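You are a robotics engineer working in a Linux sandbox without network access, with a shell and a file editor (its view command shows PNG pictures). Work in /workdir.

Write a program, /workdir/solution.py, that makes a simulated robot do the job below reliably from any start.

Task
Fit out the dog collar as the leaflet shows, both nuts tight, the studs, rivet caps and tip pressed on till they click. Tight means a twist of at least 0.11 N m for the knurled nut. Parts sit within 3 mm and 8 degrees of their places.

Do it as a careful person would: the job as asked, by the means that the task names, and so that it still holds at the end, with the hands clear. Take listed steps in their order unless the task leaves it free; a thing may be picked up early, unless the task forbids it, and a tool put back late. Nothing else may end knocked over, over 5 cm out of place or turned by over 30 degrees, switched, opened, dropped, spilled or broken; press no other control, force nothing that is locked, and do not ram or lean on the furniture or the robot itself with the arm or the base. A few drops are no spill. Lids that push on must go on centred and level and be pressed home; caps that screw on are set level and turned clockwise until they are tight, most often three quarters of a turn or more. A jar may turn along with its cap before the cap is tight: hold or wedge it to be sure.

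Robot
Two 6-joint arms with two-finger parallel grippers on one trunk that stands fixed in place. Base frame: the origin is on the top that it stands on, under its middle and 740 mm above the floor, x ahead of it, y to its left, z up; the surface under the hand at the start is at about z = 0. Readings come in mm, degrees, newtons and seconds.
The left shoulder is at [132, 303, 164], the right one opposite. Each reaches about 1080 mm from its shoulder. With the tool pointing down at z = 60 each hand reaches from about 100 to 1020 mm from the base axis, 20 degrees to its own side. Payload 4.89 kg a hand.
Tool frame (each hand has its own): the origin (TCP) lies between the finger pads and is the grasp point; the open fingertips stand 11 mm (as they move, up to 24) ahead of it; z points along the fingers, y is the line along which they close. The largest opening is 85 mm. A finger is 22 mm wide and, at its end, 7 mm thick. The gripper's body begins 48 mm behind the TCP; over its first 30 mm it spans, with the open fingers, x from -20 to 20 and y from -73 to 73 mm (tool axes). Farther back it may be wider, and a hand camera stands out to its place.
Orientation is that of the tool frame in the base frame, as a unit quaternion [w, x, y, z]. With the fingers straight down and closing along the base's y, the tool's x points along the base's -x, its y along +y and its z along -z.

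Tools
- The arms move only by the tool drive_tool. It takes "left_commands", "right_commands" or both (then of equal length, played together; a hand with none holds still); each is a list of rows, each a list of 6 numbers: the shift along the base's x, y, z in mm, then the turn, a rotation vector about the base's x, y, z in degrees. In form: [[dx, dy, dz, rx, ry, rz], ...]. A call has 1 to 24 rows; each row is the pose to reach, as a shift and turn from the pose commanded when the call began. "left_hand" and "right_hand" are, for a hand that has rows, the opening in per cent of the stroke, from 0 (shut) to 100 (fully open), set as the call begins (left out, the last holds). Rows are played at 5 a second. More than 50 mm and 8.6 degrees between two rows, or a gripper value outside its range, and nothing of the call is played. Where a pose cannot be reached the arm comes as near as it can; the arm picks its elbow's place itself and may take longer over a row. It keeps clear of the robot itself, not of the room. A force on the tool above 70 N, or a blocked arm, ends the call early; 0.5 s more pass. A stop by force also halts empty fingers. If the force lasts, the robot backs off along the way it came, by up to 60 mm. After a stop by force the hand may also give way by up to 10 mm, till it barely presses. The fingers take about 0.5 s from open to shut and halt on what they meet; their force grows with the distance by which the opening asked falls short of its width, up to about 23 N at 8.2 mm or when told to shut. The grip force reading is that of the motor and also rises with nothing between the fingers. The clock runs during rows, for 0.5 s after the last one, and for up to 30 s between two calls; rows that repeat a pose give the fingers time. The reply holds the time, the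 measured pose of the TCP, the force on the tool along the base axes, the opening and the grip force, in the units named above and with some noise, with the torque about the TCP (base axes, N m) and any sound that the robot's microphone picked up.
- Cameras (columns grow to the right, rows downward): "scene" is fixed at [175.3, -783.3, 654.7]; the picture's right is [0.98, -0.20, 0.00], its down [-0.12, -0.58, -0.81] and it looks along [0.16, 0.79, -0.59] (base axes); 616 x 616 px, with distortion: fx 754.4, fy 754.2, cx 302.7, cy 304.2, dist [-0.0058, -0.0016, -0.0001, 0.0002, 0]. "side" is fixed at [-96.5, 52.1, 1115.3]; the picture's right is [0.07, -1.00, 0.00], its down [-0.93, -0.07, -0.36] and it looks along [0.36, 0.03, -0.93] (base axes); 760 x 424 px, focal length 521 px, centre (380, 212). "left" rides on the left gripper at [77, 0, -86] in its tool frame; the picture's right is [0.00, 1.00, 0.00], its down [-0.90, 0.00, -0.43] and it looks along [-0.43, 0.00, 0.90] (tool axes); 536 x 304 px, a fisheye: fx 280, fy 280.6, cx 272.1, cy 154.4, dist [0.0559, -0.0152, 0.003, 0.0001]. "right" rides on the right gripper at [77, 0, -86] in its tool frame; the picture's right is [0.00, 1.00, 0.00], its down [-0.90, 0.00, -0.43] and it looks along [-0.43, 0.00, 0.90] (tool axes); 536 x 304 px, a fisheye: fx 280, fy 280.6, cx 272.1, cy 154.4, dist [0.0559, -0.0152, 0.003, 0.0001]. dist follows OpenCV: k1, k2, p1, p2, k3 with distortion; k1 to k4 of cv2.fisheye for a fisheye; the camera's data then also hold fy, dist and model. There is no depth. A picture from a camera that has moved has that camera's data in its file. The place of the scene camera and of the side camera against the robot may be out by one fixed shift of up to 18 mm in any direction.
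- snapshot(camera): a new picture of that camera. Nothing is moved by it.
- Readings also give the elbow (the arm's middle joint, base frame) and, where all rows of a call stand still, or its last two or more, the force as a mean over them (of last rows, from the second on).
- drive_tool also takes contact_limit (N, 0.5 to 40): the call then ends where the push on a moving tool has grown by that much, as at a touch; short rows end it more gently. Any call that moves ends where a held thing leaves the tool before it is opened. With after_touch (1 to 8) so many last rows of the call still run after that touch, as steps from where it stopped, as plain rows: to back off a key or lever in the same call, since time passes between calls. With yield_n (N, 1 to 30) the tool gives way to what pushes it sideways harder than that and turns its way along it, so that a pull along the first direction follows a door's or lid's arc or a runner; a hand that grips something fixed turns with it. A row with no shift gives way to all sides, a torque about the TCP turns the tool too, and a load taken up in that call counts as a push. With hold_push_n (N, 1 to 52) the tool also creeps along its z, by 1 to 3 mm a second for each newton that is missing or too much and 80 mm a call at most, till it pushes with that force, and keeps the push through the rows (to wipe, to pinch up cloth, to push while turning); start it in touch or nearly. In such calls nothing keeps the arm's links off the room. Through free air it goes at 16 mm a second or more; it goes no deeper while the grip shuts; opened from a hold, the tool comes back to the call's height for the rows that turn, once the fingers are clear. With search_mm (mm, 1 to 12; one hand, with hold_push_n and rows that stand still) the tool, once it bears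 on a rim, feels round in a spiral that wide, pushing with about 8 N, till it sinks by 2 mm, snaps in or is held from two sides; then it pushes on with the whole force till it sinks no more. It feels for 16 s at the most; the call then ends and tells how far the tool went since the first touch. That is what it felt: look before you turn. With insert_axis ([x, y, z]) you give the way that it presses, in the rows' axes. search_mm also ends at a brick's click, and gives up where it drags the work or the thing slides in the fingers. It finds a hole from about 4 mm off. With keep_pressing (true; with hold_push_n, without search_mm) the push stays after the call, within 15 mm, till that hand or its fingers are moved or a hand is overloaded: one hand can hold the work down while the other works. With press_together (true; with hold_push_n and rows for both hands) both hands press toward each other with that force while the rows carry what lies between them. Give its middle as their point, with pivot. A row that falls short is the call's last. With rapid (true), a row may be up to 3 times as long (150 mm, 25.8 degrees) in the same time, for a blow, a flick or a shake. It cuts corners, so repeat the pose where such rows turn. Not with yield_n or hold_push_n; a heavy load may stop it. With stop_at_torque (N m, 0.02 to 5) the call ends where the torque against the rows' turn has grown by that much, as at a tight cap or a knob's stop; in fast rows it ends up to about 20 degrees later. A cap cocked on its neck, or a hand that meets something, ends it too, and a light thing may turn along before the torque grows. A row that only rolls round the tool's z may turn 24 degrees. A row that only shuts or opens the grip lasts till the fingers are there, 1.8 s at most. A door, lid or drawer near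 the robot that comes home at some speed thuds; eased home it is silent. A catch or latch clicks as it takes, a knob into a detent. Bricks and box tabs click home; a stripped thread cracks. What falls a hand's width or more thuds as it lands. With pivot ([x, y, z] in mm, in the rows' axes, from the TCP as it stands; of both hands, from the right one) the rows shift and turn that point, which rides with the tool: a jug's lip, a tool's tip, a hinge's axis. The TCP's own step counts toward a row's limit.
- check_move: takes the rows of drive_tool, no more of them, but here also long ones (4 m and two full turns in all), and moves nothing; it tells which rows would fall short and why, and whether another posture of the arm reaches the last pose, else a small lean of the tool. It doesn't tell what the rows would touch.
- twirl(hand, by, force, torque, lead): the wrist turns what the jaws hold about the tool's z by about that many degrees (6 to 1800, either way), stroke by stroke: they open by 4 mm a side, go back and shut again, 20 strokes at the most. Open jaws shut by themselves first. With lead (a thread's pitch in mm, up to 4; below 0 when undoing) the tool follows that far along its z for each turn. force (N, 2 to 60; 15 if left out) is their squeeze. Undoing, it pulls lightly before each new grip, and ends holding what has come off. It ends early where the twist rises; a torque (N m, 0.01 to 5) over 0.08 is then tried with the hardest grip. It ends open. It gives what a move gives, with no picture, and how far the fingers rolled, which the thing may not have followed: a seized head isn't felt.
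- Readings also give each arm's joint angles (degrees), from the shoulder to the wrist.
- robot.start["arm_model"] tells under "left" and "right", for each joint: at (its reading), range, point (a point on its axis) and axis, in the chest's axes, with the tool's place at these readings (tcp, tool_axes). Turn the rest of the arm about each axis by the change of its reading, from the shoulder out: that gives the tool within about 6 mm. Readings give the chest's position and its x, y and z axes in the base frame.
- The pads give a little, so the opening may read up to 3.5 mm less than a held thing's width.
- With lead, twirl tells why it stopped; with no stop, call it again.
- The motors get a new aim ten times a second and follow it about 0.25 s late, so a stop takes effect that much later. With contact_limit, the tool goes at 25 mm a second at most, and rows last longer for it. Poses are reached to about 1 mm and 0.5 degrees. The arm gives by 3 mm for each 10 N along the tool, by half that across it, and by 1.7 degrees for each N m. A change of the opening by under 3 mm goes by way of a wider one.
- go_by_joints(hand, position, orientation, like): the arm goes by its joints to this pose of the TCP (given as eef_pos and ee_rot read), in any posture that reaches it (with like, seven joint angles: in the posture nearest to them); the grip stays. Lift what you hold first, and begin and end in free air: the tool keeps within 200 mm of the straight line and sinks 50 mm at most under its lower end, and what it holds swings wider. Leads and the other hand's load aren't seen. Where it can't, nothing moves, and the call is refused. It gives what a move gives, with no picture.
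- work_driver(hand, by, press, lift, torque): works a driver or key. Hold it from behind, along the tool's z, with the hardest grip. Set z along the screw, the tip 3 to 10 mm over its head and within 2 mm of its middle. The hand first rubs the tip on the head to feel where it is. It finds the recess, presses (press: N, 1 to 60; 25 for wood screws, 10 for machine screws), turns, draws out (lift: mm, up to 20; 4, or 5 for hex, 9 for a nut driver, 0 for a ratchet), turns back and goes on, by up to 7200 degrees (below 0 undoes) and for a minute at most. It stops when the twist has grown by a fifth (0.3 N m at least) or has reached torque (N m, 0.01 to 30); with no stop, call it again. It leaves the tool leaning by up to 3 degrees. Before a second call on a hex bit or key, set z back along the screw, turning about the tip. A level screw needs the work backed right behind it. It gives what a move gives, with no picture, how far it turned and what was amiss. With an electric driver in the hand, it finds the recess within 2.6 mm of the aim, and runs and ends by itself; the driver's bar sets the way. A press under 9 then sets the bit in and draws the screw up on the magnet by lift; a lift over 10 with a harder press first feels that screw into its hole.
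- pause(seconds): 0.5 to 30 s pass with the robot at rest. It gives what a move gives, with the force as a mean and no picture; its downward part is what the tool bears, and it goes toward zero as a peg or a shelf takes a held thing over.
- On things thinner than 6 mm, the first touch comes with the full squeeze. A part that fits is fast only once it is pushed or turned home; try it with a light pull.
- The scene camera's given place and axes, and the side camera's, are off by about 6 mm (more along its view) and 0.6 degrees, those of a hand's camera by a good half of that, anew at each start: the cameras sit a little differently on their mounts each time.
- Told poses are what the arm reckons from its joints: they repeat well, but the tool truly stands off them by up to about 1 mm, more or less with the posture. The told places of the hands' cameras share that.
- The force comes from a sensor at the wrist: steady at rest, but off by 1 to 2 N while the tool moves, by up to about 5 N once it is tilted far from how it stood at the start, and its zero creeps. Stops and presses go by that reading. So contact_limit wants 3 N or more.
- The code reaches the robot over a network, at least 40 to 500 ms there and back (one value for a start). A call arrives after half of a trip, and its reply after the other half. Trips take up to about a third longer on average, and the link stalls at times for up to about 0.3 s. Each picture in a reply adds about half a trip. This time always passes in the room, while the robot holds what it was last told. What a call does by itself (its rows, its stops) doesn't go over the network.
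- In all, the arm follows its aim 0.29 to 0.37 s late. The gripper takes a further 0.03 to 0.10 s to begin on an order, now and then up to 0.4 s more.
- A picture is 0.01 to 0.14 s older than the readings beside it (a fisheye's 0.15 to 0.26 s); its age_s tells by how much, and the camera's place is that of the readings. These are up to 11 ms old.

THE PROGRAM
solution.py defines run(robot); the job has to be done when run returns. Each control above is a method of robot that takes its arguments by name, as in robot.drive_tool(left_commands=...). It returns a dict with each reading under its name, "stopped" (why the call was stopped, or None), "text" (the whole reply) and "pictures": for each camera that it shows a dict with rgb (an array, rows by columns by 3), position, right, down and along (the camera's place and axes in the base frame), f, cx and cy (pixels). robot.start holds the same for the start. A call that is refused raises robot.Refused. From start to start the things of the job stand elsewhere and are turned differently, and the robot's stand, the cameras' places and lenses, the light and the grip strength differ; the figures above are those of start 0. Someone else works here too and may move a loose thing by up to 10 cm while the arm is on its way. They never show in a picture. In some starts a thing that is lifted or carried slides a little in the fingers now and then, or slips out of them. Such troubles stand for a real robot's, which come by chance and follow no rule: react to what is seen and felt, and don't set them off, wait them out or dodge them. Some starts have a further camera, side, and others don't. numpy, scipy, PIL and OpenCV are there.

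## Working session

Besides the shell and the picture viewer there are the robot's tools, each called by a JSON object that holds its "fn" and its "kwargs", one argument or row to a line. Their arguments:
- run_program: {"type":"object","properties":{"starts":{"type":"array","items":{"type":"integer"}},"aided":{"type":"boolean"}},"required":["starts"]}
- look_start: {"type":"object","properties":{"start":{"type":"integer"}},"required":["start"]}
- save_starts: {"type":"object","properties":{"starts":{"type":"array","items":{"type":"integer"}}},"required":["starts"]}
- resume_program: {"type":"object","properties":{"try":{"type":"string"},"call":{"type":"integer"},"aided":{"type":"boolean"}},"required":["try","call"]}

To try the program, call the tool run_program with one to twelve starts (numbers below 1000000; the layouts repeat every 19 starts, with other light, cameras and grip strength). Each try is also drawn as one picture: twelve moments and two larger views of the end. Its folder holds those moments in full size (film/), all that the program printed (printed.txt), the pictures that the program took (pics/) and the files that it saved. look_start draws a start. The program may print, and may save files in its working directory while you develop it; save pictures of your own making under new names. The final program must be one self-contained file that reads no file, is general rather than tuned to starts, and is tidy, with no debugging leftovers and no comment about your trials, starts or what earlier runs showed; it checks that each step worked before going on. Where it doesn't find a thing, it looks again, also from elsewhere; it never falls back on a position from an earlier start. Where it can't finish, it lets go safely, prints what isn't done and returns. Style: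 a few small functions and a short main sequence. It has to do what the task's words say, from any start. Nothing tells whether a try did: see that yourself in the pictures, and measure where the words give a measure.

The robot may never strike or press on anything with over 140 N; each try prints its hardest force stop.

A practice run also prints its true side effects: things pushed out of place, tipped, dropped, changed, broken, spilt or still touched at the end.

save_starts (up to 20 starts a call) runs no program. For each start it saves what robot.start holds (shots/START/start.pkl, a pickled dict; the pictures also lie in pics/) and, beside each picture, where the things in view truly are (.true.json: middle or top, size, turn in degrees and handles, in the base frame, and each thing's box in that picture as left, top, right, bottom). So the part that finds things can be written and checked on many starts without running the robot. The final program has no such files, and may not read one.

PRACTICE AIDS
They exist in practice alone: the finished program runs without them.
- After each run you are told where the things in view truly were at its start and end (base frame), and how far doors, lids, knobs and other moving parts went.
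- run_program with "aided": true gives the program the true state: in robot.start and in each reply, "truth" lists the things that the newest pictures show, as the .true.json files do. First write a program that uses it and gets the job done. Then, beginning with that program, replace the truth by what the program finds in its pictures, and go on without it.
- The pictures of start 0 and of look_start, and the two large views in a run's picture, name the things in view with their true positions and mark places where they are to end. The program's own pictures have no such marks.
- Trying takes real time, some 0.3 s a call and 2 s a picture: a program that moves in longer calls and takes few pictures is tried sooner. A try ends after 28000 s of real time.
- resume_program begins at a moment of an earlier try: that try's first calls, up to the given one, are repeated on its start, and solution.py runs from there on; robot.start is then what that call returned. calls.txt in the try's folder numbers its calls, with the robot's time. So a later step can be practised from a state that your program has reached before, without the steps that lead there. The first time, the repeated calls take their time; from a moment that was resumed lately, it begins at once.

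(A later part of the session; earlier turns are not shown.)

```bash
cd /workdir && cat vision.py
```

```text
from contextlib import suppress
from dataclasses import dataclass, replace
from itertools import islice, product

import cv2
import numpy as np
from scipy import fft
from scipy.spatial.transform import Rotation


def frame(yaw, pitch=0.0):
    return Rotation.from_euler("ZY", [yaw, pitch], degrees=True).as_matrix()


def nearest(angle, other, period=360):
    """The angle, changed by whole periods to lie nearest to the other one."""
    return other + (angle - other + period / 2) % period - period / 2


def circle(radius, x=0.0, y=0.0):
    angles = np.linspace(0, 2 * np.pi, 24, endpoint=False)
    return np.c_[x + radius * np.cos(angles), y + radius * np.sin(angles)]


def oblong(x0, x1, half, corner=0.0):
    return np.vstack([circle(corner, x, y) for x in (x0 + corner, x1 - corner) for y in (corner - half, half - corner)])


def mirrored(*points):
    return np.vstack([points, np.multiply(points, (1, -1))])


def prism(outline, *heights):
    return np.vstack([np.c_[outline, np.full(len(outline), z)] for z in heights])


def turned(*profile):
    return np.vstack([prism(circle(radius), z) for radius, z in profile])


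STRAP = [prism(oblong(-284.5, 289.5, 40), 0, 12),
         prism(mirrored((-213, 17), (250, 17), (267.5, 3)), 12, 17),
         prism(oblong(-264, -212.5, 22, 8), 12, 17),
         prism(oblong(-218.7, -147.3, 15), 17, 21.5),
         prism(oblong(-140.7, -134.3, 13), 17, 21.5),
         *[prism(circle(2.7, u, v), 12, 16.5) for u in (-211.5, -80, 30, 140, 210) for v in (-20.5, 20.5)],
         *[prism(circle(1.9, u), 17) for u in (185, 203, 221)],
         *[prism(circle(1.6, u), 17, 22) for u in (-95, -63, -31, 91, 123, 155, 250)],
         *[prism(circle(1.6, u), 17, 25) for u in (-2, 62)],
         *[prism(circle(2, u), 21.5, 32) for u in (-205, -161)]]


def finger_length(width):
    """How far the fingertips stand ahead of the TCP at this opening."""
    return np.sqrt(57 ** 2 - (width / 2 - 6) ** 2) - 32.8


def place(points, pose):
    return points @ frame(*pose[3:5]).T + pose[:3]


def hull(points):
    return cv2.convexHull(points.astype(np.float32), returnPoints=False)[:, 0]


def outline(solids, eye):
    """Points and tangents along the edges of convex solids as seen from the eye; later solids hide earlier ones."""
    def flat(points):
        return (points - eye)[:, :2] / (eye[2] - points[:, 2:])

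    points, tangents = np.zeros((0, 3)), np.zeros((0, 3))
    for solid in solids:
        corners = solid[hull(flat(solid))]
        sides = np.roll(corners, -1, 0) - corners
        lengths = np.linalg.norm(sides, axis=1)
        rim = flat(corners)
        along, offsets = np.roll(rim, -1, 0) - rim, flat(points)[:, None] - rim
        shown = (along[:, 0] * offsets[..., 1] < along[:, 1] * offsets[..., 0]).any(1)
        ends = np.cumsum(lengths)
        marks = np.arange(0.3, ends[-1], np.sqrt(ends[-1]) / 6)
        side = np.searchsorted(ends, marks)
        unit = sides[side] / lengths[side, None]
        points = np.vstack([points[shown], corners[side] + unit * (marks - ends[side] + lengths[side])[:, None]])
        tangents = np.vstack([tangents[shown], unit])
    return points, tangents


def camera_axes(picture):
    return Rotation.from_matrix(np.c_[picture["right"], picture["down"], picture["along"]]).as_matrix()


class Camera:
    """A hand camera's told place and axes in the tool frame; mount (a shift and a turn) corrects them."""

    def __init__(self, picture, tcp, tool_axes):
        self.place = (picture["position"] - tcp) @ tool_axes
        self.axes = tool_axes.T @ camera_axes(picture)
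        self.mount = np.zeros(6)


class View:
    """A hand camera's picture with its fisheye geometry and the parts of it that the fingers leave free."""

    def __init__(self, picture, camera, width):
        self.rgb, self.mount = picture["rgb"], camera.mount
        self.told_eye, self.told_axes = np.array(picture["position"], float), camera_axes(picture)
        self.focal = np.array([picture["f"], picture["fy"]])
        self.middle = np.array([picture["cx"], picture["cy"]])
        self.lens = np.r_[np.array(picture["dist"])[3::-1], 1]
        self.materials = materials(self.rgb)
        self.free = np.ones(self.rgb.shape[:2], np.uint8)
        self.tool_axes = self.told_axes @ camera.axes.T
        self.tcp = self.told_eye - self.tool_axes @ camera.place
        for side in (1, -1):
            finger = [(x, side * (width / 2 + y), finger_length(width) - back)
                      for x in (-12, 12) for y, back in ((0, 0), (8, 0), (18, 30), (0, 36), (45, 42), (55, 70), (0, 70))]
            self.hide(np.array(finger) @ self.tool_axes.T + self.tcp)

    def hide(self, solid):
        pixels = self.project(solid)
        cv2.fillConvexPoly(self.free, np.int32(pixels[hull(pixels)]), 0)

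    @property
    def eye(self):
        return self.told_eye + self.told_axes @ self.mount[:3]

    @property
    def focus(self):
        """Where the camera's axis meets the table."""
        return self.eye - self.told_axes[:, 2] * self.eye[2] / self.told_axes[2, 2]

    def project(self, points, mount=None):
        mount = self.mount if mount is None else mount
        local = ((points - self.told_eye) @ self.told_axes - mount[:3]) @ Rotation.from_rotvec(mount[3:], degrees=True).as_matrix()
        off_axis = np.hypot(local[..., 0], local[..., 1]) + 1e-9
        angle = np.arctan2(off_axis, local[..., 2])
        scale = angle * np.polyval(self.lens, np.minimum(angle, 1.5) ** 2) / off_axis
        return local[..., :2] * scale[..., None] * self.focal + self.middle

    def sample(self, image, pixels):
        return cv2.remap(image, pixels.astype(np.float32), None, cv2.INTER_CUBIC)

    def keep_changes(self, earlier):
        """Leave only what has changed since an earlier view from nearly the same place."""
        pixels = np.indices(self.free.shape[::-1]).T
        slant = (pixels - self.middle) / self.focal
        angle = np.linalg.norm(slant, axis=2, keepdims=True)
        points = self.eye + 400 * np.dstack([slant * np.sinc(angle / np.pi), np.cos(angle)]) @ self.told_axes.T
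        now = shades(self.rgb)
        before = self.sample(shades(earlier.rgb), pixels + earlier.project(points) - self.project(points))
        before += np.median(now - before, (0, 1))
        step = now - np.clip(now, cv2.erode(before, None), cv2.dilate(before, None))
        changed = ramp(np.linalg.norm(step, axis=2), 0.04, 0.1)
        changed *= cv2.erode(self.free, np.ones((9, 9)))
        self.free &= cv2.dilate(np.uint8(cv2.erode(changed, np.ones((2, 2))) > 0.5), np.ones((25, 25)))
        table = self.materials["table"]
        self.materials = {name: np.maximum(like, 0.4 * (1 - table)) * changed for name, like in self.materials.items()}
        self.materials["table"] = np.maximum(table, 1 - changed)

    def edges(self, solids, pose, reach):
        """For the solids' visible outline: its points, the nearest edge in the picture, normals and weights."""
        points, tangents = outline(solids, (self.eye - pose[:3]) @ frame(*pose[3:5]))
        pixels = self.project(place(points, pose))
        along = self.project(place(points + 0.1 * tangents, pose)) - pixels
        along /= np.linalg.norm(along, axis=1, keepdims=True)
        normals = along[:, ::-1] * (1, -1)
        shown = self.sample(self.free, pixels[:, None] + normals[:, None] * [[-3], [3]]).min(1) > 0
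        across = np.arange(-reach - 1.5, reach + 1.6, 0.5)
        lines = pixels[:, None] + normals[:, None] * across[:, None]
        profiles = sum(self.sample(self.rgb.astype(np.float32), lines + k * along[:, None]) for k in (-1, 0, 1)) / 3
        brightness = profiles.mean((1, 2))
        steps = np.log((profiles[:, 4:] + 70) / (profiles[:, :-4] + 70)) * (brightness + 70)[:, None, None]
        slope = np.linalg.norm(steps - 0.5 * steps.mean(2, keepdims=True), axis=2)
        peaks = (slope[:, 1:-1] >= slope[:, :-2]) & (slope[:, 1:-1] > slope[:, 2:])
        best = np.argmax(np.sqrt(slope[:, 1:-1]) * peaks * np.exp(-0.5 * (across[3:-3] / reach) ** 2), axis=1)
        before, top, after = (slope[np.arange(len(best)), best + k] for k in range(3))
        offsets = across[best + 3] + 0.25 * np.clip((after - before) / (2 * top - before - after + 1e-6), -1, 1)
        weights = peaks.any(1) * top ** 2 / (top ** 2 + 30 + 0.5 * brightness)
        return points[shown], (pixels + normals * offsets[:, None])[shown], normals[shown], weights[shown]


def align(views, solids, pose, spread, reaches=(3, 2, 1.5), mount_spread=(0,) * 6):
    """Fit a pose (x, y, z, yaw, pitch), and the camera mount if it may vary, to the edges in the views.

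    Returns the pose and the share of the outline that lies on clear edges."""
    spread = np.r_[spread, mount_spread]
    free = np.flatnonzero(spread)
    first = np.r_[pose, views[0].mount]
    values = first.copy()
    for reach in reaches:
        found = [view.edges(solids, values[:5], reach) for view in views]

        def misses(trial):
            return np.concatenate([((view.project(place(points, trial), trial[5:]) - pixels) * normals).sum(1)
                                   for view, (points, pixels, normals, _) in zip(views, found)])

        miss, clear = misses(values), np.concatenate([edges[3] for edges in found])
        slopes = np.array([(misses(values + 0.01 * np.eye(11)[k]) - miss) / 0.01 for k in free]).T
        step = np.zeros(len(free))
        for softness in reach * np.array([2, 1, 0.5, 0.3, 0.3, 0.3]):
            weighted = slopes.T * clear / (1 + ((miss + slopes @ step) / softness) ** 2) ** 2
            step = np.linalg.solve(weighted @ slopes + np.diag(spread[free] ** -2.0),
                                   (first - values)[free] / spread[free] ** 2 - weighted @ miss)
        values[free] += step
        views[0].mount[:] = values[5:]
    return values[:5], np.sum(clear * (np.abs(miss + slopes @ step) < 0.9)) / max(len(clear), 20)


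@dataclass(eq=False)
class Kind:
    """A kind of part. Its origin is the middle of its underside (of the tip: under its dome), x runs along it."""
    name: str
    face: list            # outlines seen from above, holes included
    level: float          # their height over the origin
    solids: list          # convex solids whose edges show close up
    colour: str
    width: float = 0.0    # between the fingers
    period: float = 0.0   # turn after which it looks the same; 0 if round
    floor: float = 0.0    # height of what it usually lies on
    stand: float = 0.0    # height of its origin over that
    lean: float = 0.0     # its pitch as it lies loose
    snaps: bool = False
    least: float = 0.28   # lowest score that a sighting of it may have
    grip: tuple = (0.0, 0.0, 2.0)  # where the fingertips go

    @property
    def radius(self):
        return np.linalg.norm(self.face[0], axis=1).max()


def flat_kind(name, face, level, colour, **more):
    return Kind(name, face, level, [prism(outline, level) for outline in face], colour, **more)


def stone(colour):
    dome = turned(*[(6.1 * np.cos(a), 7.8 + 5.0 * np.sin(a)) for a in np.linspace(0, 1.5, 6)])
    return Kind(colour + " stud", [circle(6.1)], 9.5, [turned((7.3, 0), (7.3, 7.4)), dome], colour, 14.6, snaps=True)


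def d_shape(radius, back):
    arc = [(-4.5 + radius * np.sin(a), radius * np.cos(a)) for a in np.radians(np.arange(0, 91, 18))]
    return mirrored((back, radius), *arc)


TIP_FACE = mirrored((-14, 19), (1.7, 19), (20.2, 4), (21.6, 0.5))
JIG = Kind("strap", [mirrored((-264, 17), (250, 17), (267.5, 3)), oblong(-218.7, -147.3, 15)], 3, STRAP, "leather", period=360)
BUCKLE = flat_kind("buckle", [oblong(-19.3, 19.3, 21.8, 4), *[oblong(-15, 15, 8.2) + (0, y) for y in (-9.3, 9.3)]], 2.5, "wire",
                   width=44, period=180, floor=13, grip=(0, 0, -1.8))
RING = flat_kind("lead ring", [d_shape(21.8, -17.3), d_shape(17.6, -13.1)], 2.5, "wire",
                 width=44, period=360, floor=13, grip=(-6, 0, -3))
TAB = flat_kind("cover tab", [oblong(-48, 48, 15.5, 6), circle(3, -22), circle(3, 22)], 5, "leather",
                width=31, period=180, floor=13, grip=(0, 0, -1))
PLATE = flat_kind("name plate", [oblong(-42, 42, 12, 7), circle(2.8, -32), circle(2.8, 32)], 3, "bright",
                  width=24, period=180, floor=13, grip=(0, 0, -0.8))
NUT = Kind("knurled nut", [circle(9)], 8, [turned((9, 0), (9, 8), (5.7, 9.3)), turned((9, 8))], "brass", 18)
CAP = Kind("rivet cap", [circle(6)], 7, [turned((5.9, 0), (5.9, 7.2), (4.2, 9.1)), turned((5.9, 7.2))], "brass", 12, snaps=True)
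CONE = Kind("cone stud", [circle(7)], 8, [turned((7, 0), (7, 7.3)), turned((7, 7.3), (1, 18))], "steel", 14, snaps=True, least=0.2)
RED, TEAL = STONES = stone("red"), stone("teal")
TIP = Kind("strap tip", [TIP_FACE], 2.7, [prism(TIP_FACE, 0, 2.7), prism(TIP_FACE, 2.7), turned((5.2, 2.7), (5.2, 5.6))],
           "brass", width=38, period=360, stand=4, lean=11, snaps=True, grip=(-5, 0, -1.5))


PARTS = [BUCKLE, RING, TAB, PLATE, NUT, CAP, CONE, RED, TEAL, TIP]


def ramp(value, zero, one):
    return np.clip((value - zero) / (one - zero), 0, 1)


def standing_out(image, size):
    """By how much things narrower than this many pixels rise over their surroundings."""
    return cv2.morphologyEx(cv2.GaussianBlur(image, (0, 0), 0.7), cv2.MORPH_TOPHAT, np.ones((size, size)))


def materials(rgb):
    """How much each pixel looks like the table and like each material, from 0 to 1."""
    light = np.log(cv2.GaussianBlur(rgb.astype(np.float32), (0, 0), 0.6) + 4)
    warm, cool = light[..., 0] - light[..., 1], light[..., 2] - light[..., 1]
    green = (warm < -0.08) & (cool < -0.08)
    if green.sum() > 1000:
        warm, cool = warm - np.median(warm[green]) - 0.22, cool - np.median(cool[green]) - 0.25
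    teal = ramp(warm, -0.35, -0.7) * ramp(cool, -0.3, -0.15)
    return {"table": ramp(warm, -0.02, -0.1) * (1 - teal), "teal": teal, "red": ramp(warm, 0.4, 0.9),
            "brass": ramp(warm - cool, 0.3, 0.6) * ramp(warm, -0.1, 0) * ramp(warm, 0.6, 0.4),
            "wire": ramp(standing_out(light[..., 1] - 2 * cool, 11), 0.1, 0.35),
            "bright": ramp(standing_out(light.min(2), 61), 0.3, 0.7) * ramp(np.hypot(warm, cool), 0.4, 0.25),
            "leather": ramp(warm, 0.2, 0.38),
            "steel": ramp(np.hypot(warm, cool), 0.3, 0.12)}


def shades(rgb):
    """The picture on a log scale, with brightness counting less than colour."""
    light = np.log(cv2.GaussianBlur(rgb.astype(np.float32), (0, 0), 0.8) + 25)
    return light - 0.5 * light.mean(2, keepdims=True)


def edge_field(rgb):
    """Direction of the edges as a doubled angle, with a length near 1 where an edge is clear."""
    light = shades(rgb)
    dx, dy = cv2.Sobel(light, -1, 1, 0) / 8, cv2.Sobel(light, -1, 0, 1) / 8
    return np.array([dx * dx - dy * dy, 2 * dx * dy]).sum(3) / ((dx * dx + dy * dy).sum(2) + 0.02 ** 2)


def stencil(kind, yaw, scale):
    """The kind's face, the band round it and its edge field, as drawn in a plan."""
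    half = int((kind.radius + 8) / scale)
    fine = np.zeros((8 * half + 4,) * 2, np.uint8)
    shapes = [outline[hull(outline)] @ frame(yaw)[:2, :2].T for outline in kind.face]
    cv2.fillPoly(fine, [np.int32(16 * (4 * shape / scale + 4 * half + 1.5)) for shape in shapes], 255, shift=4)
    away = cv2.distanceTransform(255 - fine, cv2.DIST_L2, 3) * scale / 4
    face, band = (cv2.resize(np.float32(part), None, fx=0.25, fy=0.25, interpolation=cv2.INTER_AREA)
                  for part in (fine > 0, (away > 3) & (away < 7)))
    dx, dy = cv2.Sobel(face, -1, 1, 0), cv2.Sobel(face, -1, 0, 1)
    strength = (dx * dx + dy * dy).sum()
    return np.array([face / face.sum(), band / band.sum(), (dx * dx - dy * dy) / strength, 2 * dx * dy / strength])


def evidence(view, kind, places, rest):
    """Plans of what speaks for the kind, in the order of its stencil."""
    pixels = view.project(np.dstack([places, np.full(places.shape[:2], rest + kind.level)]))
    shown = cv2.erode(view.sample(view.free, pixels), np.ones((5, 5)))
    inner, table = (view.sample(view.materials[name], pixels) for name in (kind.colour, "table"))
    outer = table if rest == kind.stand else (1 - inner) * (1 - 0.5 * table)
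    return np.float32([inner, outer, *edge_field(view.sample(view.rgb, pixels))]) * shown


def sightings(views, middles, reach, kind, rest, count=4, yaws=None):
    """Each view's likeliest (score, pose) pairs for a part of this kind that rests at this height near a middle."""
    scale = max((views[0].eye[2] - rest - kind.level) / 280, kind.radius / 70)
    size = fft.next_fast_len(int(2 * (reach + kind.radius + 8) / scale), True)
    offsets = (np.indices((size, size)).T - size / 2) * scale
    spectra = [fft.rfft2(evidence(view, kind, middle[:2] + offsets, rest)) for view, middle in zip(views, middles)]
    best, best_yaw = np.zeros((2, len(views), size, size), np.float32)
    for yaw in yaws or np.arange(0, kind.period or 1, np.degrees(2.5 * scale / kind.radius)):
        pattern = stencil(kind, yaw, scale)
        wanted = fft.rfft2(pattern, (size, size)).conj()
        for spectrum, scores, turns in zip(spectra, best, best_yaw):
            products = spectrum * wanted
            products[2] += products[3]
            inner, outer, match = fft.irfft2(products[:3], (size, size))
            score = (np.maximum(match, 0) + 0.2) * (inner + 0.2) * outer / 1.44
            turns[score > scores] = yaw
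            np.maximum(scores, score, out=scores)
    half, found = len(pattern[0]) // 2, []
    for scores, turns, middle in zip(best[:, :-2 * half, :-2 * half], best_yaw, middles):
        places = middle[:2] + offsets[half:-half, half:-half]
        for _ in range(count):
            peak = np.unravel_index(scores.argmax(), scores.shape)
            found.append((scores[peak], np.r_[places[peak], rest, turns[peak], kind.lean]))
            scores[np.linalg.norm(places - places[peak], axis=2) < 14] = 0
    return sorted(found, key=lambda sighting: -sighting[0])


def tipped(kind, tilt, underside):
    """A round kind's solids as it lies tipped over toward x; seen from its underside it shows its socket."""
    solids = kind.solids[::-1] + [turned((kind.width / 2, 0)), turned((2.4, 0))] if underside else kind.solids
    solids = [(solid - (0, 0, 3.7)) @ frame(0, tilt).T for solid in solids]
    return [solid - (0, 0, np.vstack(solids)[:, 2].min()) for solid in solids]


def likeness(view, kind, solids, underside):
    """How well the picture's colours suit a round part's solids, and how dark its socket is if that shows."""
    painted = np.zeros(view.free.shape, np.float32)
    for number, solid in enumerate(solids):
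        pixels, is_top = view.project(solid), number == (0 if underside else 1)
        cv2.fillConvexPoly(painted, np.int32(16 * pixels[hull(pixels)]), float(is_top or kind not in STONES), shift=4)
    column, row = np.int32(view.project(np.vstack(solids).mean(0)))
    window = np.s_[max(row - 35, 0):row + 35, max(column - 35, 0):column + 35]
    both = np.array([painted[window], view.materials[kind.colour][window]])
    overlap = (both.min(0).sum() + 10) / (both.max(0).sum() + 20)
    middle = solids[-1].mean(0)
    socket, rim = (np.median(view.sample(view.rgb, view.project(middle + size * (solids[-1] - middle))[None]).sum(2)) + 20
                   for size in (0.5, 1.7))
    return 0.4 * overlap + 0.3 * underside * np.clip(np.log(rim / socket), -0.3, 0.6)


def postures(view, kind, guess, tilts):
    """Yield (score, share of clear outline, pose) for ways that a round part may lie; the pitch is its tilt."""
    for tilt, shift in product(tilts, (0, 3, -3, -6)):
        for yaw in range(0, 360, 30 if tilt % 180 else 360):
            underside = (view.eye - guess[:3]) @ frame(yaw, tilt)[:, 2] < 0
            solids = tipped(kind, tilt, underside)
            start = np.r_[guess[:2] + shift * view.tool_axes[:2, 0], guess[2], yaw, 0]
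            pose, share = align([view], solids, start, [2.5, 2.5, 0, 15 * bool(tilt % 180), 0], (4, 3, 2, 1.5))
            score = share + likeness(view, kind, [place(solid, pose) for solid in solids], underside)
            yield score - 0.04 * bool(tilt), share, np.r_[pose[:4], tilt]
```

```bash
cd /workdir && cat motion.py && sed -n 1,300p job.py
```

```text
HIGH = 340.0
MARGIN = 9.0


class Mishap(Exception):
    """A step did not go as planned."""


def attitude(yaw, pitch=0.0):
    """Tool axes with the fingers down, pitched about their closing line, then turned about z."""
    return frame(yaw, 180 + pitch)


def raised(pose, z):
    return np.r_[pose[:2], max(pose[2], z), pose[3:]]


class Hand:
    """One arm. A pose is (x, y, z, yaw, pitch), with the yaw counted through whole turns."""

    def __init__(self, robot, side):
        self.robot, self.side = robot, side
        self.sign = 1 if side == "left" else -1
        self.base = np.array(robot.start["arm_model"][side]["point"][0][:2])
        self.hold, self.clicked = None, False
        self.read(robot.start)
        self.camera = Camera(robot.start["pictures"][side], self.pose[:3], self.axes)
        self.aim, self.aim_axes = self.pose, self.axes

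    def read(self, reply):
        self.axes = Rotation.from_quat(np.roll(reply[self.side + "_ee_rot"], -1)).as_matrix()
        joints = reply[self.side + "_joint angles"]
        yaw = nearest(np.degrees(np.arctan2(-self.axes[0, 1], self.axes[1, 1])), self.sign * (joints[6] - joints[0]))
        pitch = np.degrees(np.arctan2(self.axes[2, 0], -self.axes[2, 2]))
        self.pose = np.r_[reply[self.side + "_eef_pos"], yaw, pitch]
        self.width = reply[self.side + "_width"]
        self.clicked = self.clicked or "heard: snap" in reply.get("text", "")
        return reply

    def steps(self, way, mm, degrees):
        poses, last = [], self.aim
        for pose in np.array(way, float):
            change = pose - last
            count = np.ceil(max(np.linalg.norm(change[:3]) / mm, np.hypot(*change[3:]) / degrees) - 1e-6)
            poses += list(np.linspace(last, pose, int(count) + 1)[1:])
            last = pose
        return poses + [last]

    def rows(self, poses):
        rows = []
        for pose in poses:
            turn = Rotation.from_matrix(attitude(*pose[3:]) @ self.aim_axes.T).as_rotvec(degrees=True)
            if turn[2] * (pose[3] - self.aim[3]) < -90 ** 2:
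                turn *= 1 - 360 / np.linalg.norm(turn)
            rows.append(np.round([*(pose[:3] - self.aim[:3]), *turn], 4).tolist())
        return {self.side + "_commands": rows}

    def glide(self, way, width=None, mm=45, degrees=7.2, **options):
        """Drive through these poses in straight lines; returns why it was stopped, if it was."""
        poses = self.steps(way, mm, degrees)
        if width is not None:
            options[self.side + "_hand"] = min(100.0, width / 0.85)
        for first in range(0, len(poses), 24):
            part = poses[first:first + 24]
            reply = self.read(self.robot.drive_tool(**self.rows(part), **options))
            self.aim, self.aim_axes = part[-1], attitude(*part[-1][3:])
            if reply["stopped"] or "out of reach" in reply["text"]:
                break
        miss = np.r_[(self.pose - self.aim)[:3], 0, 0]
        self.aim = self.aim + miss * np.where(np.abs(miss) > 1.2, 1, 0.3)
        if np.abs(self.axes - self.aim_axes).max() > np.radians(1):
            self.aim, self.aim_axes = np.r_[self.aim[:3], self.pose[3:]], self.axes
        if "left the tool" in reply["text"]:
            self.hold = None
            raise Mishap("the part slipped out of the fingers")
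        return reply["stopped"]

    def grip(self, width):
        self.glide([self.aim], width)

    def let_go(self):
        hold, self.hold = self.hold, None
        self.grip(max(self.width, hold.kind.width) + MARGIN)

    def reaches(self, way):
        return "every row is in reach" in self.robot.check_move(**self.rows(self.steps(way, 1000, 60)))["text"]

    def look(self):
        return View(self.robot.snapshot(camera=self.side)["pictures"][self.side], self.camera, self.width)

    def park(self):
        """Turn the arm about its base to the back, drawn in and high."""
        self.glide([raised(self.aim, HIGH)])
        x, y = self.aim[:2] - self.base
        bearings = np.linspace(np.degrees(np.arctan2(y, x)), -128 * self.sign, 7)
        radii, heights = (np.interp(range(7), [0, 3], ends) for ends in ([np.hypot(x, y), 220], [self.aim[2], 540]))
        yaws = np.linspace(self.aim[3], -90 * self.sign, 7)
        self.glide([[*(self.base + radius * frame(bearing)[:2, 0]), z, yaw, 0]
                    for bearing, radius, z, yaw in zip(bearings, radii, heights, yaws)])
STEPS = [(BUCKLE, -239, 17), (RING, -129, 17), (TAB, -183, 21.5), (NUT, -205, 32), (NUT, -161, 32),
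         (PLATE, 30, 17), (CAP, -2, 20), (CAP, 62, 20), (TEAL, -95, 17), (CONE, -63, 17), (RED, -31, 17),
         (RED, 91, 17), (CONE, 123, 17), (TEAL, 155, 17), (TIP, 250, 17)]
LOOKOUTS = np.array([(390, 330, 250, 0, 5), (390, 100, 250, 0, 5), (390, -150, 250, 0, 5), (390, -400, 250, 0, 5),
                     (330, -520, 250, 0, 45), (330, -310, 250, 0, 45), (320, -110, 250, 0, 42),
                     (320, 100, 250, 0, 42), (320, 300, 250, 0, 42)], float)
# Heights that a part may lie at, and how far from the strap's middle line:
# the table, the floor of the parts rest, its blocks or the jig, the strap.
FLOORS = {0: (34, np.inf), 5: (34, np.inf), 13: (14, np.inf), 19: (0, 26)}
COLUMNS = ((0, 0), (60, 420), (60, -420))
PLAN = np.dstack(np.meshgrid(np.arange(0.0, 640, 2), np.arange(-640.0, 640, 2), 3.0))
CARRY = 72.0
YAWS = (-115, 145)
THREAD = 0.8
TIGHT = 0.12
ATTEMPTS = 6


def apart(pose, other):
    return np.hypot(pose[0] - other[0], pose[1] - other[1])


def backed(pose, distance):
    """The tool pose drawn back along the fingers."""
    return np.r_[pose[:3] - distance * attitude(*pose[3:])[:, 2], pose[3:]]


def lift(z):
    return np.array([0, 0, z, 0, 0])


def spin(degrees):
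    return np.array([0, 0, 0, degrees, 0])


@dataclass(eq=False)
class Lead:
    """A place where a part was seen."""
    score: float
    kind: Kind
    pose: np.ndarray


@dataclass
class Hold:
    """How a part sits in the hand."""
    kind: Kind
    offset: np.ndarray  # its origin in the tool frame
    turn: float         # its yaw less the tool's
    level: float        # the tool's pitch at which it is level, or as near to that as the hand can lean
    tumbled: bool

    def tool_pose(self, origin, yaw, lean=0.0):
        pitch = self.level + lean * np.cos(np.radians(self.turn))
        return np.r_[origin[:3] - attitude(yaw, pitch) @ self.offset, yaw, pitch]


class Bench:
    """The hand at work, the strap with what is fitted to it, and what was seen on the table."""

    def __init__(self, hand):
        self.hand, self.attempt, self.tries = hand, 0, 0
        self.strap, self.model = np.array([390.0, 0, 0, -90, 0]), list(STRAP)
        self.surveyed, self.bare, self.leads = [], None, []

    def route(self, pose):
        """A way over the table in front of the jig that keeps away from the leaflet and the robot's columns."""
        start, end = (backed(p, max(CARRY - p[2], 0) / np.cos(np.radians(p[4]))) for p in (self.hand.aim, pose))
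        beside = max(min(start[1], end[1]) - self.hand.base[1], 0)
        near = max(240, self.hand.base[0] + np.sqrt(max(265 ** 2 - beside ** 2, 0)))
        far = max(near, self.strap[0] - 60 * (abs(start[1] - end[1]) > 100))
        lane = [np.r_[np.clip(p[0], near, far), p[1:]] for p in (start, end)]
        return [start, *(lane if apart(start, end) > 60 else []), end, pose]

    def go(self, pose, width=None):
        """Move to the pose; low down behind the strap, where the leaflet stands, the hand feels its way."""
        *way, over, pose = self.route(pose)
        if over[0] > self.strap[0] + 50 and over[2] < 200:
            stopped = self.hand.glide(way, width) or self.hand.glide([over, pose], contact_limit=10)
        else:
            stopped = self.hand.glide([*way, over, pose], width)
        if stopped or np.linalg.norm((self.hand.pose - pose)[:3]) > 8:
            raise Mishap(stopped or "the arm fell short")

    def look_from(self, pose, width=None):
        self.go(pose, width)
        return self.hand.look()

    def unfitted(self, view):
        """The view without the small parts that are fitted, so that none is taken for a loose one."""
        for solid in self.model[len(STRAP):]:
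            if np.ptp(solid, axis=0).max() < 20:
                view.hide(place(solid, self.strap))
        return view

    @property
    def variation(self):
        """0, 1 or -1: further tries look and approach from other sides."""
        return (self.tries + 1) % 3 - 1

    def along(self, pose):
        """The place in the strap's own frame."""
        return (pose[..., :3] - self.strap[:3]) @ frame(self.strap[3])

    def spot(self, u, z, strap=None):
        strap = self.strap if strap is None else strap
        return np.r_[place(np.array([u, 0, z]), strap), strap[3], 0]

    def strap_in(self, view, kind, part):
        """The strap's pose in a close view that also shows this part."""
        view.hide(place(np.vstack(kind.solids), part))
        strap, share = align([view], self.model, self.strap, [1.5, 1.5, 1, 0.2, 0.1])
        note("STRAP", share, (strap - self.strap))  # dev
        return strap if share > 0.4 else self.strap


def find_strap(view):
    """The strap's rough pose in a picture from high up, and how well the picture bears it out."""
    fits = [align([view], STRAP, pose * (1, 1, 0, 1, 1), [20, 20, 10, 3, 0], (6, 4, 3, 2))
            for _, pose in sightings([view], [view.focus], 350, JIG, 12)]
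    pose, share = max(fits, key=lambda fit: fit[1])
    return np.r_[pose[:2], 0, nearest(pose[3], 0), 0], share


def calibrate(bench, far):
    """Fit the strap's place and the camera's mount to far views and to near views from three sides."""
    near = [bench.look_from(np.r_[bench.spot(-150, CARRY)[:3], yaw, 0]) for yaw in (0, -90, 90)]
    mount, spread, fits = bench.hand.camera.mount, [8, 8, 0, 1, 0], []
    rough, _ = align(far + near[:1], STRAP, bench.strap, spread, (6, 4, 3), [0, 0, 6, 0.4, 0.4, 0.4])
    first = mount.copy()
    for shift in product((0, -7, 7), repeat=2):
        mount[:] = first + np.r_[shift, 0, 0, 0, 0]
        guess = rough + np.r_[near[0].told_axes[:2, :2] @ shift, 0, 0, 0]
        fits.append((*align(near, STRAP, guess, spread, (12, 9, 7, 5, 3, 2), [4, 4, 3, 0.2, 0.2, 0.2]), mount.copy()))
    strap, share, mount[:] = max(fits, key=lambda fit: fit[1])
    bench.strap, _ = align(far + near, STRAP, strap, spread, (3, 2, 1.5, 1.5), [4, 4, 6, 0.4, 0.4, 0.4])
    note("CALIB", bench.strap, share, mount)  # dev
    return share > 0.57


def identify(views, middles, reach, kinds, floor=None):
    """Leads for parts of these kinds; of several at one place only the best is kept."""
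    leads = []
    for kind in kinds:
        found = sightings(views, middles, reach, kind, kind.stand + (kind.floor if floor is None else floor))
        for score, pose in found:
            again = [other for other, where in found if apart(pose, where) < 5][1:] or [0.5 * score]
            leads.append(Lead(0.7 * score + 0.3 * again[0] if len(views) > 1 else score, kind, pose))
    kept = []
    for lead in sorted(leads, key=lambda lead: -lead.score):
        if all(apart(lead.pose, other.pose) > max(lead.kind.radius, other.kind.radius, 12) * 0.8 for other in kept):
            kept.append(lead)
    return kept


def lookalikes(kind):
    return [other for other in PARTS if abs(other.radius - kind.radius) < 5]


def guises(kind):
    """What a part may be taken for: a stone that has tumbled shows mostly steel."""
    return [kind, CONE] if kind in STONES else [kind]


def allowed(bench, pose, was_bare):
    """Whether a part of this job may be sought at this place: not on the robot, the other job or the leaflet."""
    (u, v, _), x, y = bench.along(pose), PLAN[..., 0], PLAN[..., 1]
    way = (x > bench.strap[0] + 50) & (x < pose[0] + 10) & (abs(y - pose[1]) < 40)
    behind_cards = v > 230 or np.sum(bench.bare[way] < 0) > 500
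    on_robot = min(apart(pose, column) for column in COLUMNS) < 70
    return not (behind_cards or on_robot) and (was_bare or -440 < u < 600)


def remember(bench, lead):
    """Keep a lead, unless there is a better one of its kind at that place."""
    same = [old for old in bench.leads if old.kind is lead.kind and np.linalg.norm((old.pose - lead.pose)[:3]) < 4.9]
    bench.leads = [old for old in bench.leads if old not in same] + [max(same + [lead], key=lambda lead: lead.score)]


def note_parts(bench, views, kinds):
    """Remember the parts that the views show where this job's parts are laid out."""
    for lead in identify(views, [view.focus for view in views], 270, kinds):
        u, v, _ = bench.along(lead.pose)
        misplaced = abs(u) < 315 and abs(v) < 40 or v > 40 and lead.kind.floor
        if lead.score > lead.kind.least and not misplaced and allowed(bench, lead.pose, False):
            remember(bench, lead)


def bare_table(view):
    """For each place of the plan, a value over 0 if the view shows bare table there."""
    return view.sample(view.free * (view.materials["table"] - 0.4), view.project(PLAN))


def survey(bench):
    """Find the strap, calibrate the camera on it and look over the table for the parts."""
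    for y in (20, -200, 220):
        bench.hand.camera.mount[:] = 0
        high = bench.look_from(np.array([390, y, HIGH, 0, 10]), 85)
        bench.strap, share = find_strap(high)
        if share > 0.66:
            views = [bench.look_from(pose) for pose in LOOKOUTS]
            if calibrate(bench, [high] + views[:4]):
                bench.surveyed, bench.bare = list(zip(LOOKOUTS, views)), sum(map(bare_table, views))
                note_parts(bench, views, PARTS)
                for lead in [l for l in bench.leads if l.score > l.kind.least]: note("LEAD", lead.kind.name, lead.score, lead.pose, true(lead.pose))  # dev
                return
    raise Mishap("the strap was not found")


def note_changes(bench, kind, view, earlier):
    """Remember where a part of this kind may have come to lie since the survey."""
    view.keep_changes(earlier)
    for floor, (inner, outer) in FLOORS.items():
        for score, pose in sightings([view], [view.focus], 300, kind, floor + kind.stand, 3):
            u, v, _ = bench.along(pose)
            was_bare = np.min(bench.bare[apart(PLAN.T, pose).T < 8], initial=1) > 0 < pose[0]
            possible = floor == 0 if was_bare else inner <= np.hypot(max(abs(u) - 250, 0), v) < outer and v < 55
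            if score > 0.12 and possible and allowed(bench, pose, was_bare):
                remember(bench, Lead(score, kind, pose))
    note("AGAIN", [f"{l.score:.2f} {l.pose[:3].round()}" for l in sorted(bench.leads, key=lambda l: -l.score) if l.kind is kind][:4])  # dev


def leads_for(bench, kind):
    """Yield places to try for a part: known ones, then those where something has changed, then those of a new survey."""
    def remembered(least):
        while leads := [lead for lead in bench.leads if lead.kind is kind and lead.score > least]:
            best = max(leads, key=lambda lead: lead.score)
            bench.leads.remove(best)
            yield best.pose

    def look_round(shift):
        for lookout, earlier in sorted(bench.surveyed, key=lambda pair: apart(bench.hand.aim, pair[1].focus)):
            with suppress(Mishap):
                bench.go(lookout + (0, shift, 0, 0, 0), 85)
            view = bench.unfitted(bench.hand.look())
            if shift:
                note_parts(bench, [view], lookalikes(kind))
            elif apart(view.eye, earlier.eye) < 6:
                fresh = bare_table(view)
                note_changes(bench, kind, view, earlier)
                bench.bare = np.where(fresh > 0.3, np.maximum(fresh, bench.bare), bench.bare)
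            yield from remembered(kind.least + 0.12)
        yield from islice(remembered(0), 8)

    yield from remembered(kind.least + 0.12)
    yield from look_round(0)
    yield from look_round(70 * bench.variation or -35)


def locate(view, kind, guess):
    """The pose of a part that lies the right way up near the guess, and how well the view bears it out."""
    score, pose = sightings([view], [guess], 12, kind, guess[2], 1)[0]
    if kind.colour == "wire":
        return pose, score
    fits = [align([view], kind.solids, pose + np.r_[shift * view.tool_axes[:2, 0], 0, 0, 0],
                  [2, 2, 0, 4 * bool(kind.period), 0]) for shift in (0, -3, 3)]
    return max(fits, key=lambda fit: fit[1])


def recognise(view, kind, guess):
    """The rough pose of the thing near the guess, unless it looks more like another part."""
    for lead in identify([view], [guess], 12, lookalikes(kind), guess[2] - kind.stand):
        if lead.kind in guises(kind) and lead.score > lead.kind.least / 2:
            pose, share = locate(view, lead.kind, lead.pose)
            note("LOCATE", kind.name, share, pose, true(pose))  # dev
            return pose
    raise Mishap(f"no {kind.name} is there")


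def examine(view, kind, rough):
    """The part's exact pose from close up; the pitch of a round part that has tumbled is its tilt."""
    if kind.period:
        pose, share = locate(view, kind, rough)
    else:
        _, middle = max((sightings([view], [rough], 12, guise, rough[2], 1)[0] for guise in guises(kind)), key=lambda seen: seen[0])
        score, share, pose = max(postures(view, kind, middle, (0, 90, 118, 140, 180)), key=lambda fit: fit[0])
        if pose[4] and kind in STONES and max(fit[0] for fit in postures(view, CONE, middle, (0,))) > score:
            share = 0
    note("LOCATE", kind.name, share, pose, true(pose))  # dev
    if share < 0.36 or apart(rough, pose) > 2.5 and not tumbled(pose):
        raise Mishap(f"no {kind.name} is there")
    return pose


def tumbled(pose):
    return pose[4] > 45


@dataclass
class Grip:
    """A way to take a part."""
    yaw: float
    width: float
    aside: float = 0.0  # how far off the part's middle the fingers stand, along the tool's x
    tilt: float = 0.0

    def pose(self, kind, part):
        """The tool pose for it; tilted fingers take the part near their lower corner."""
        part = part if kind.period else np.r_[part[:3], 0, 0]
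        yaw = nearest(part[3], self.yaw, 90) if kind.period else self.yaw
```

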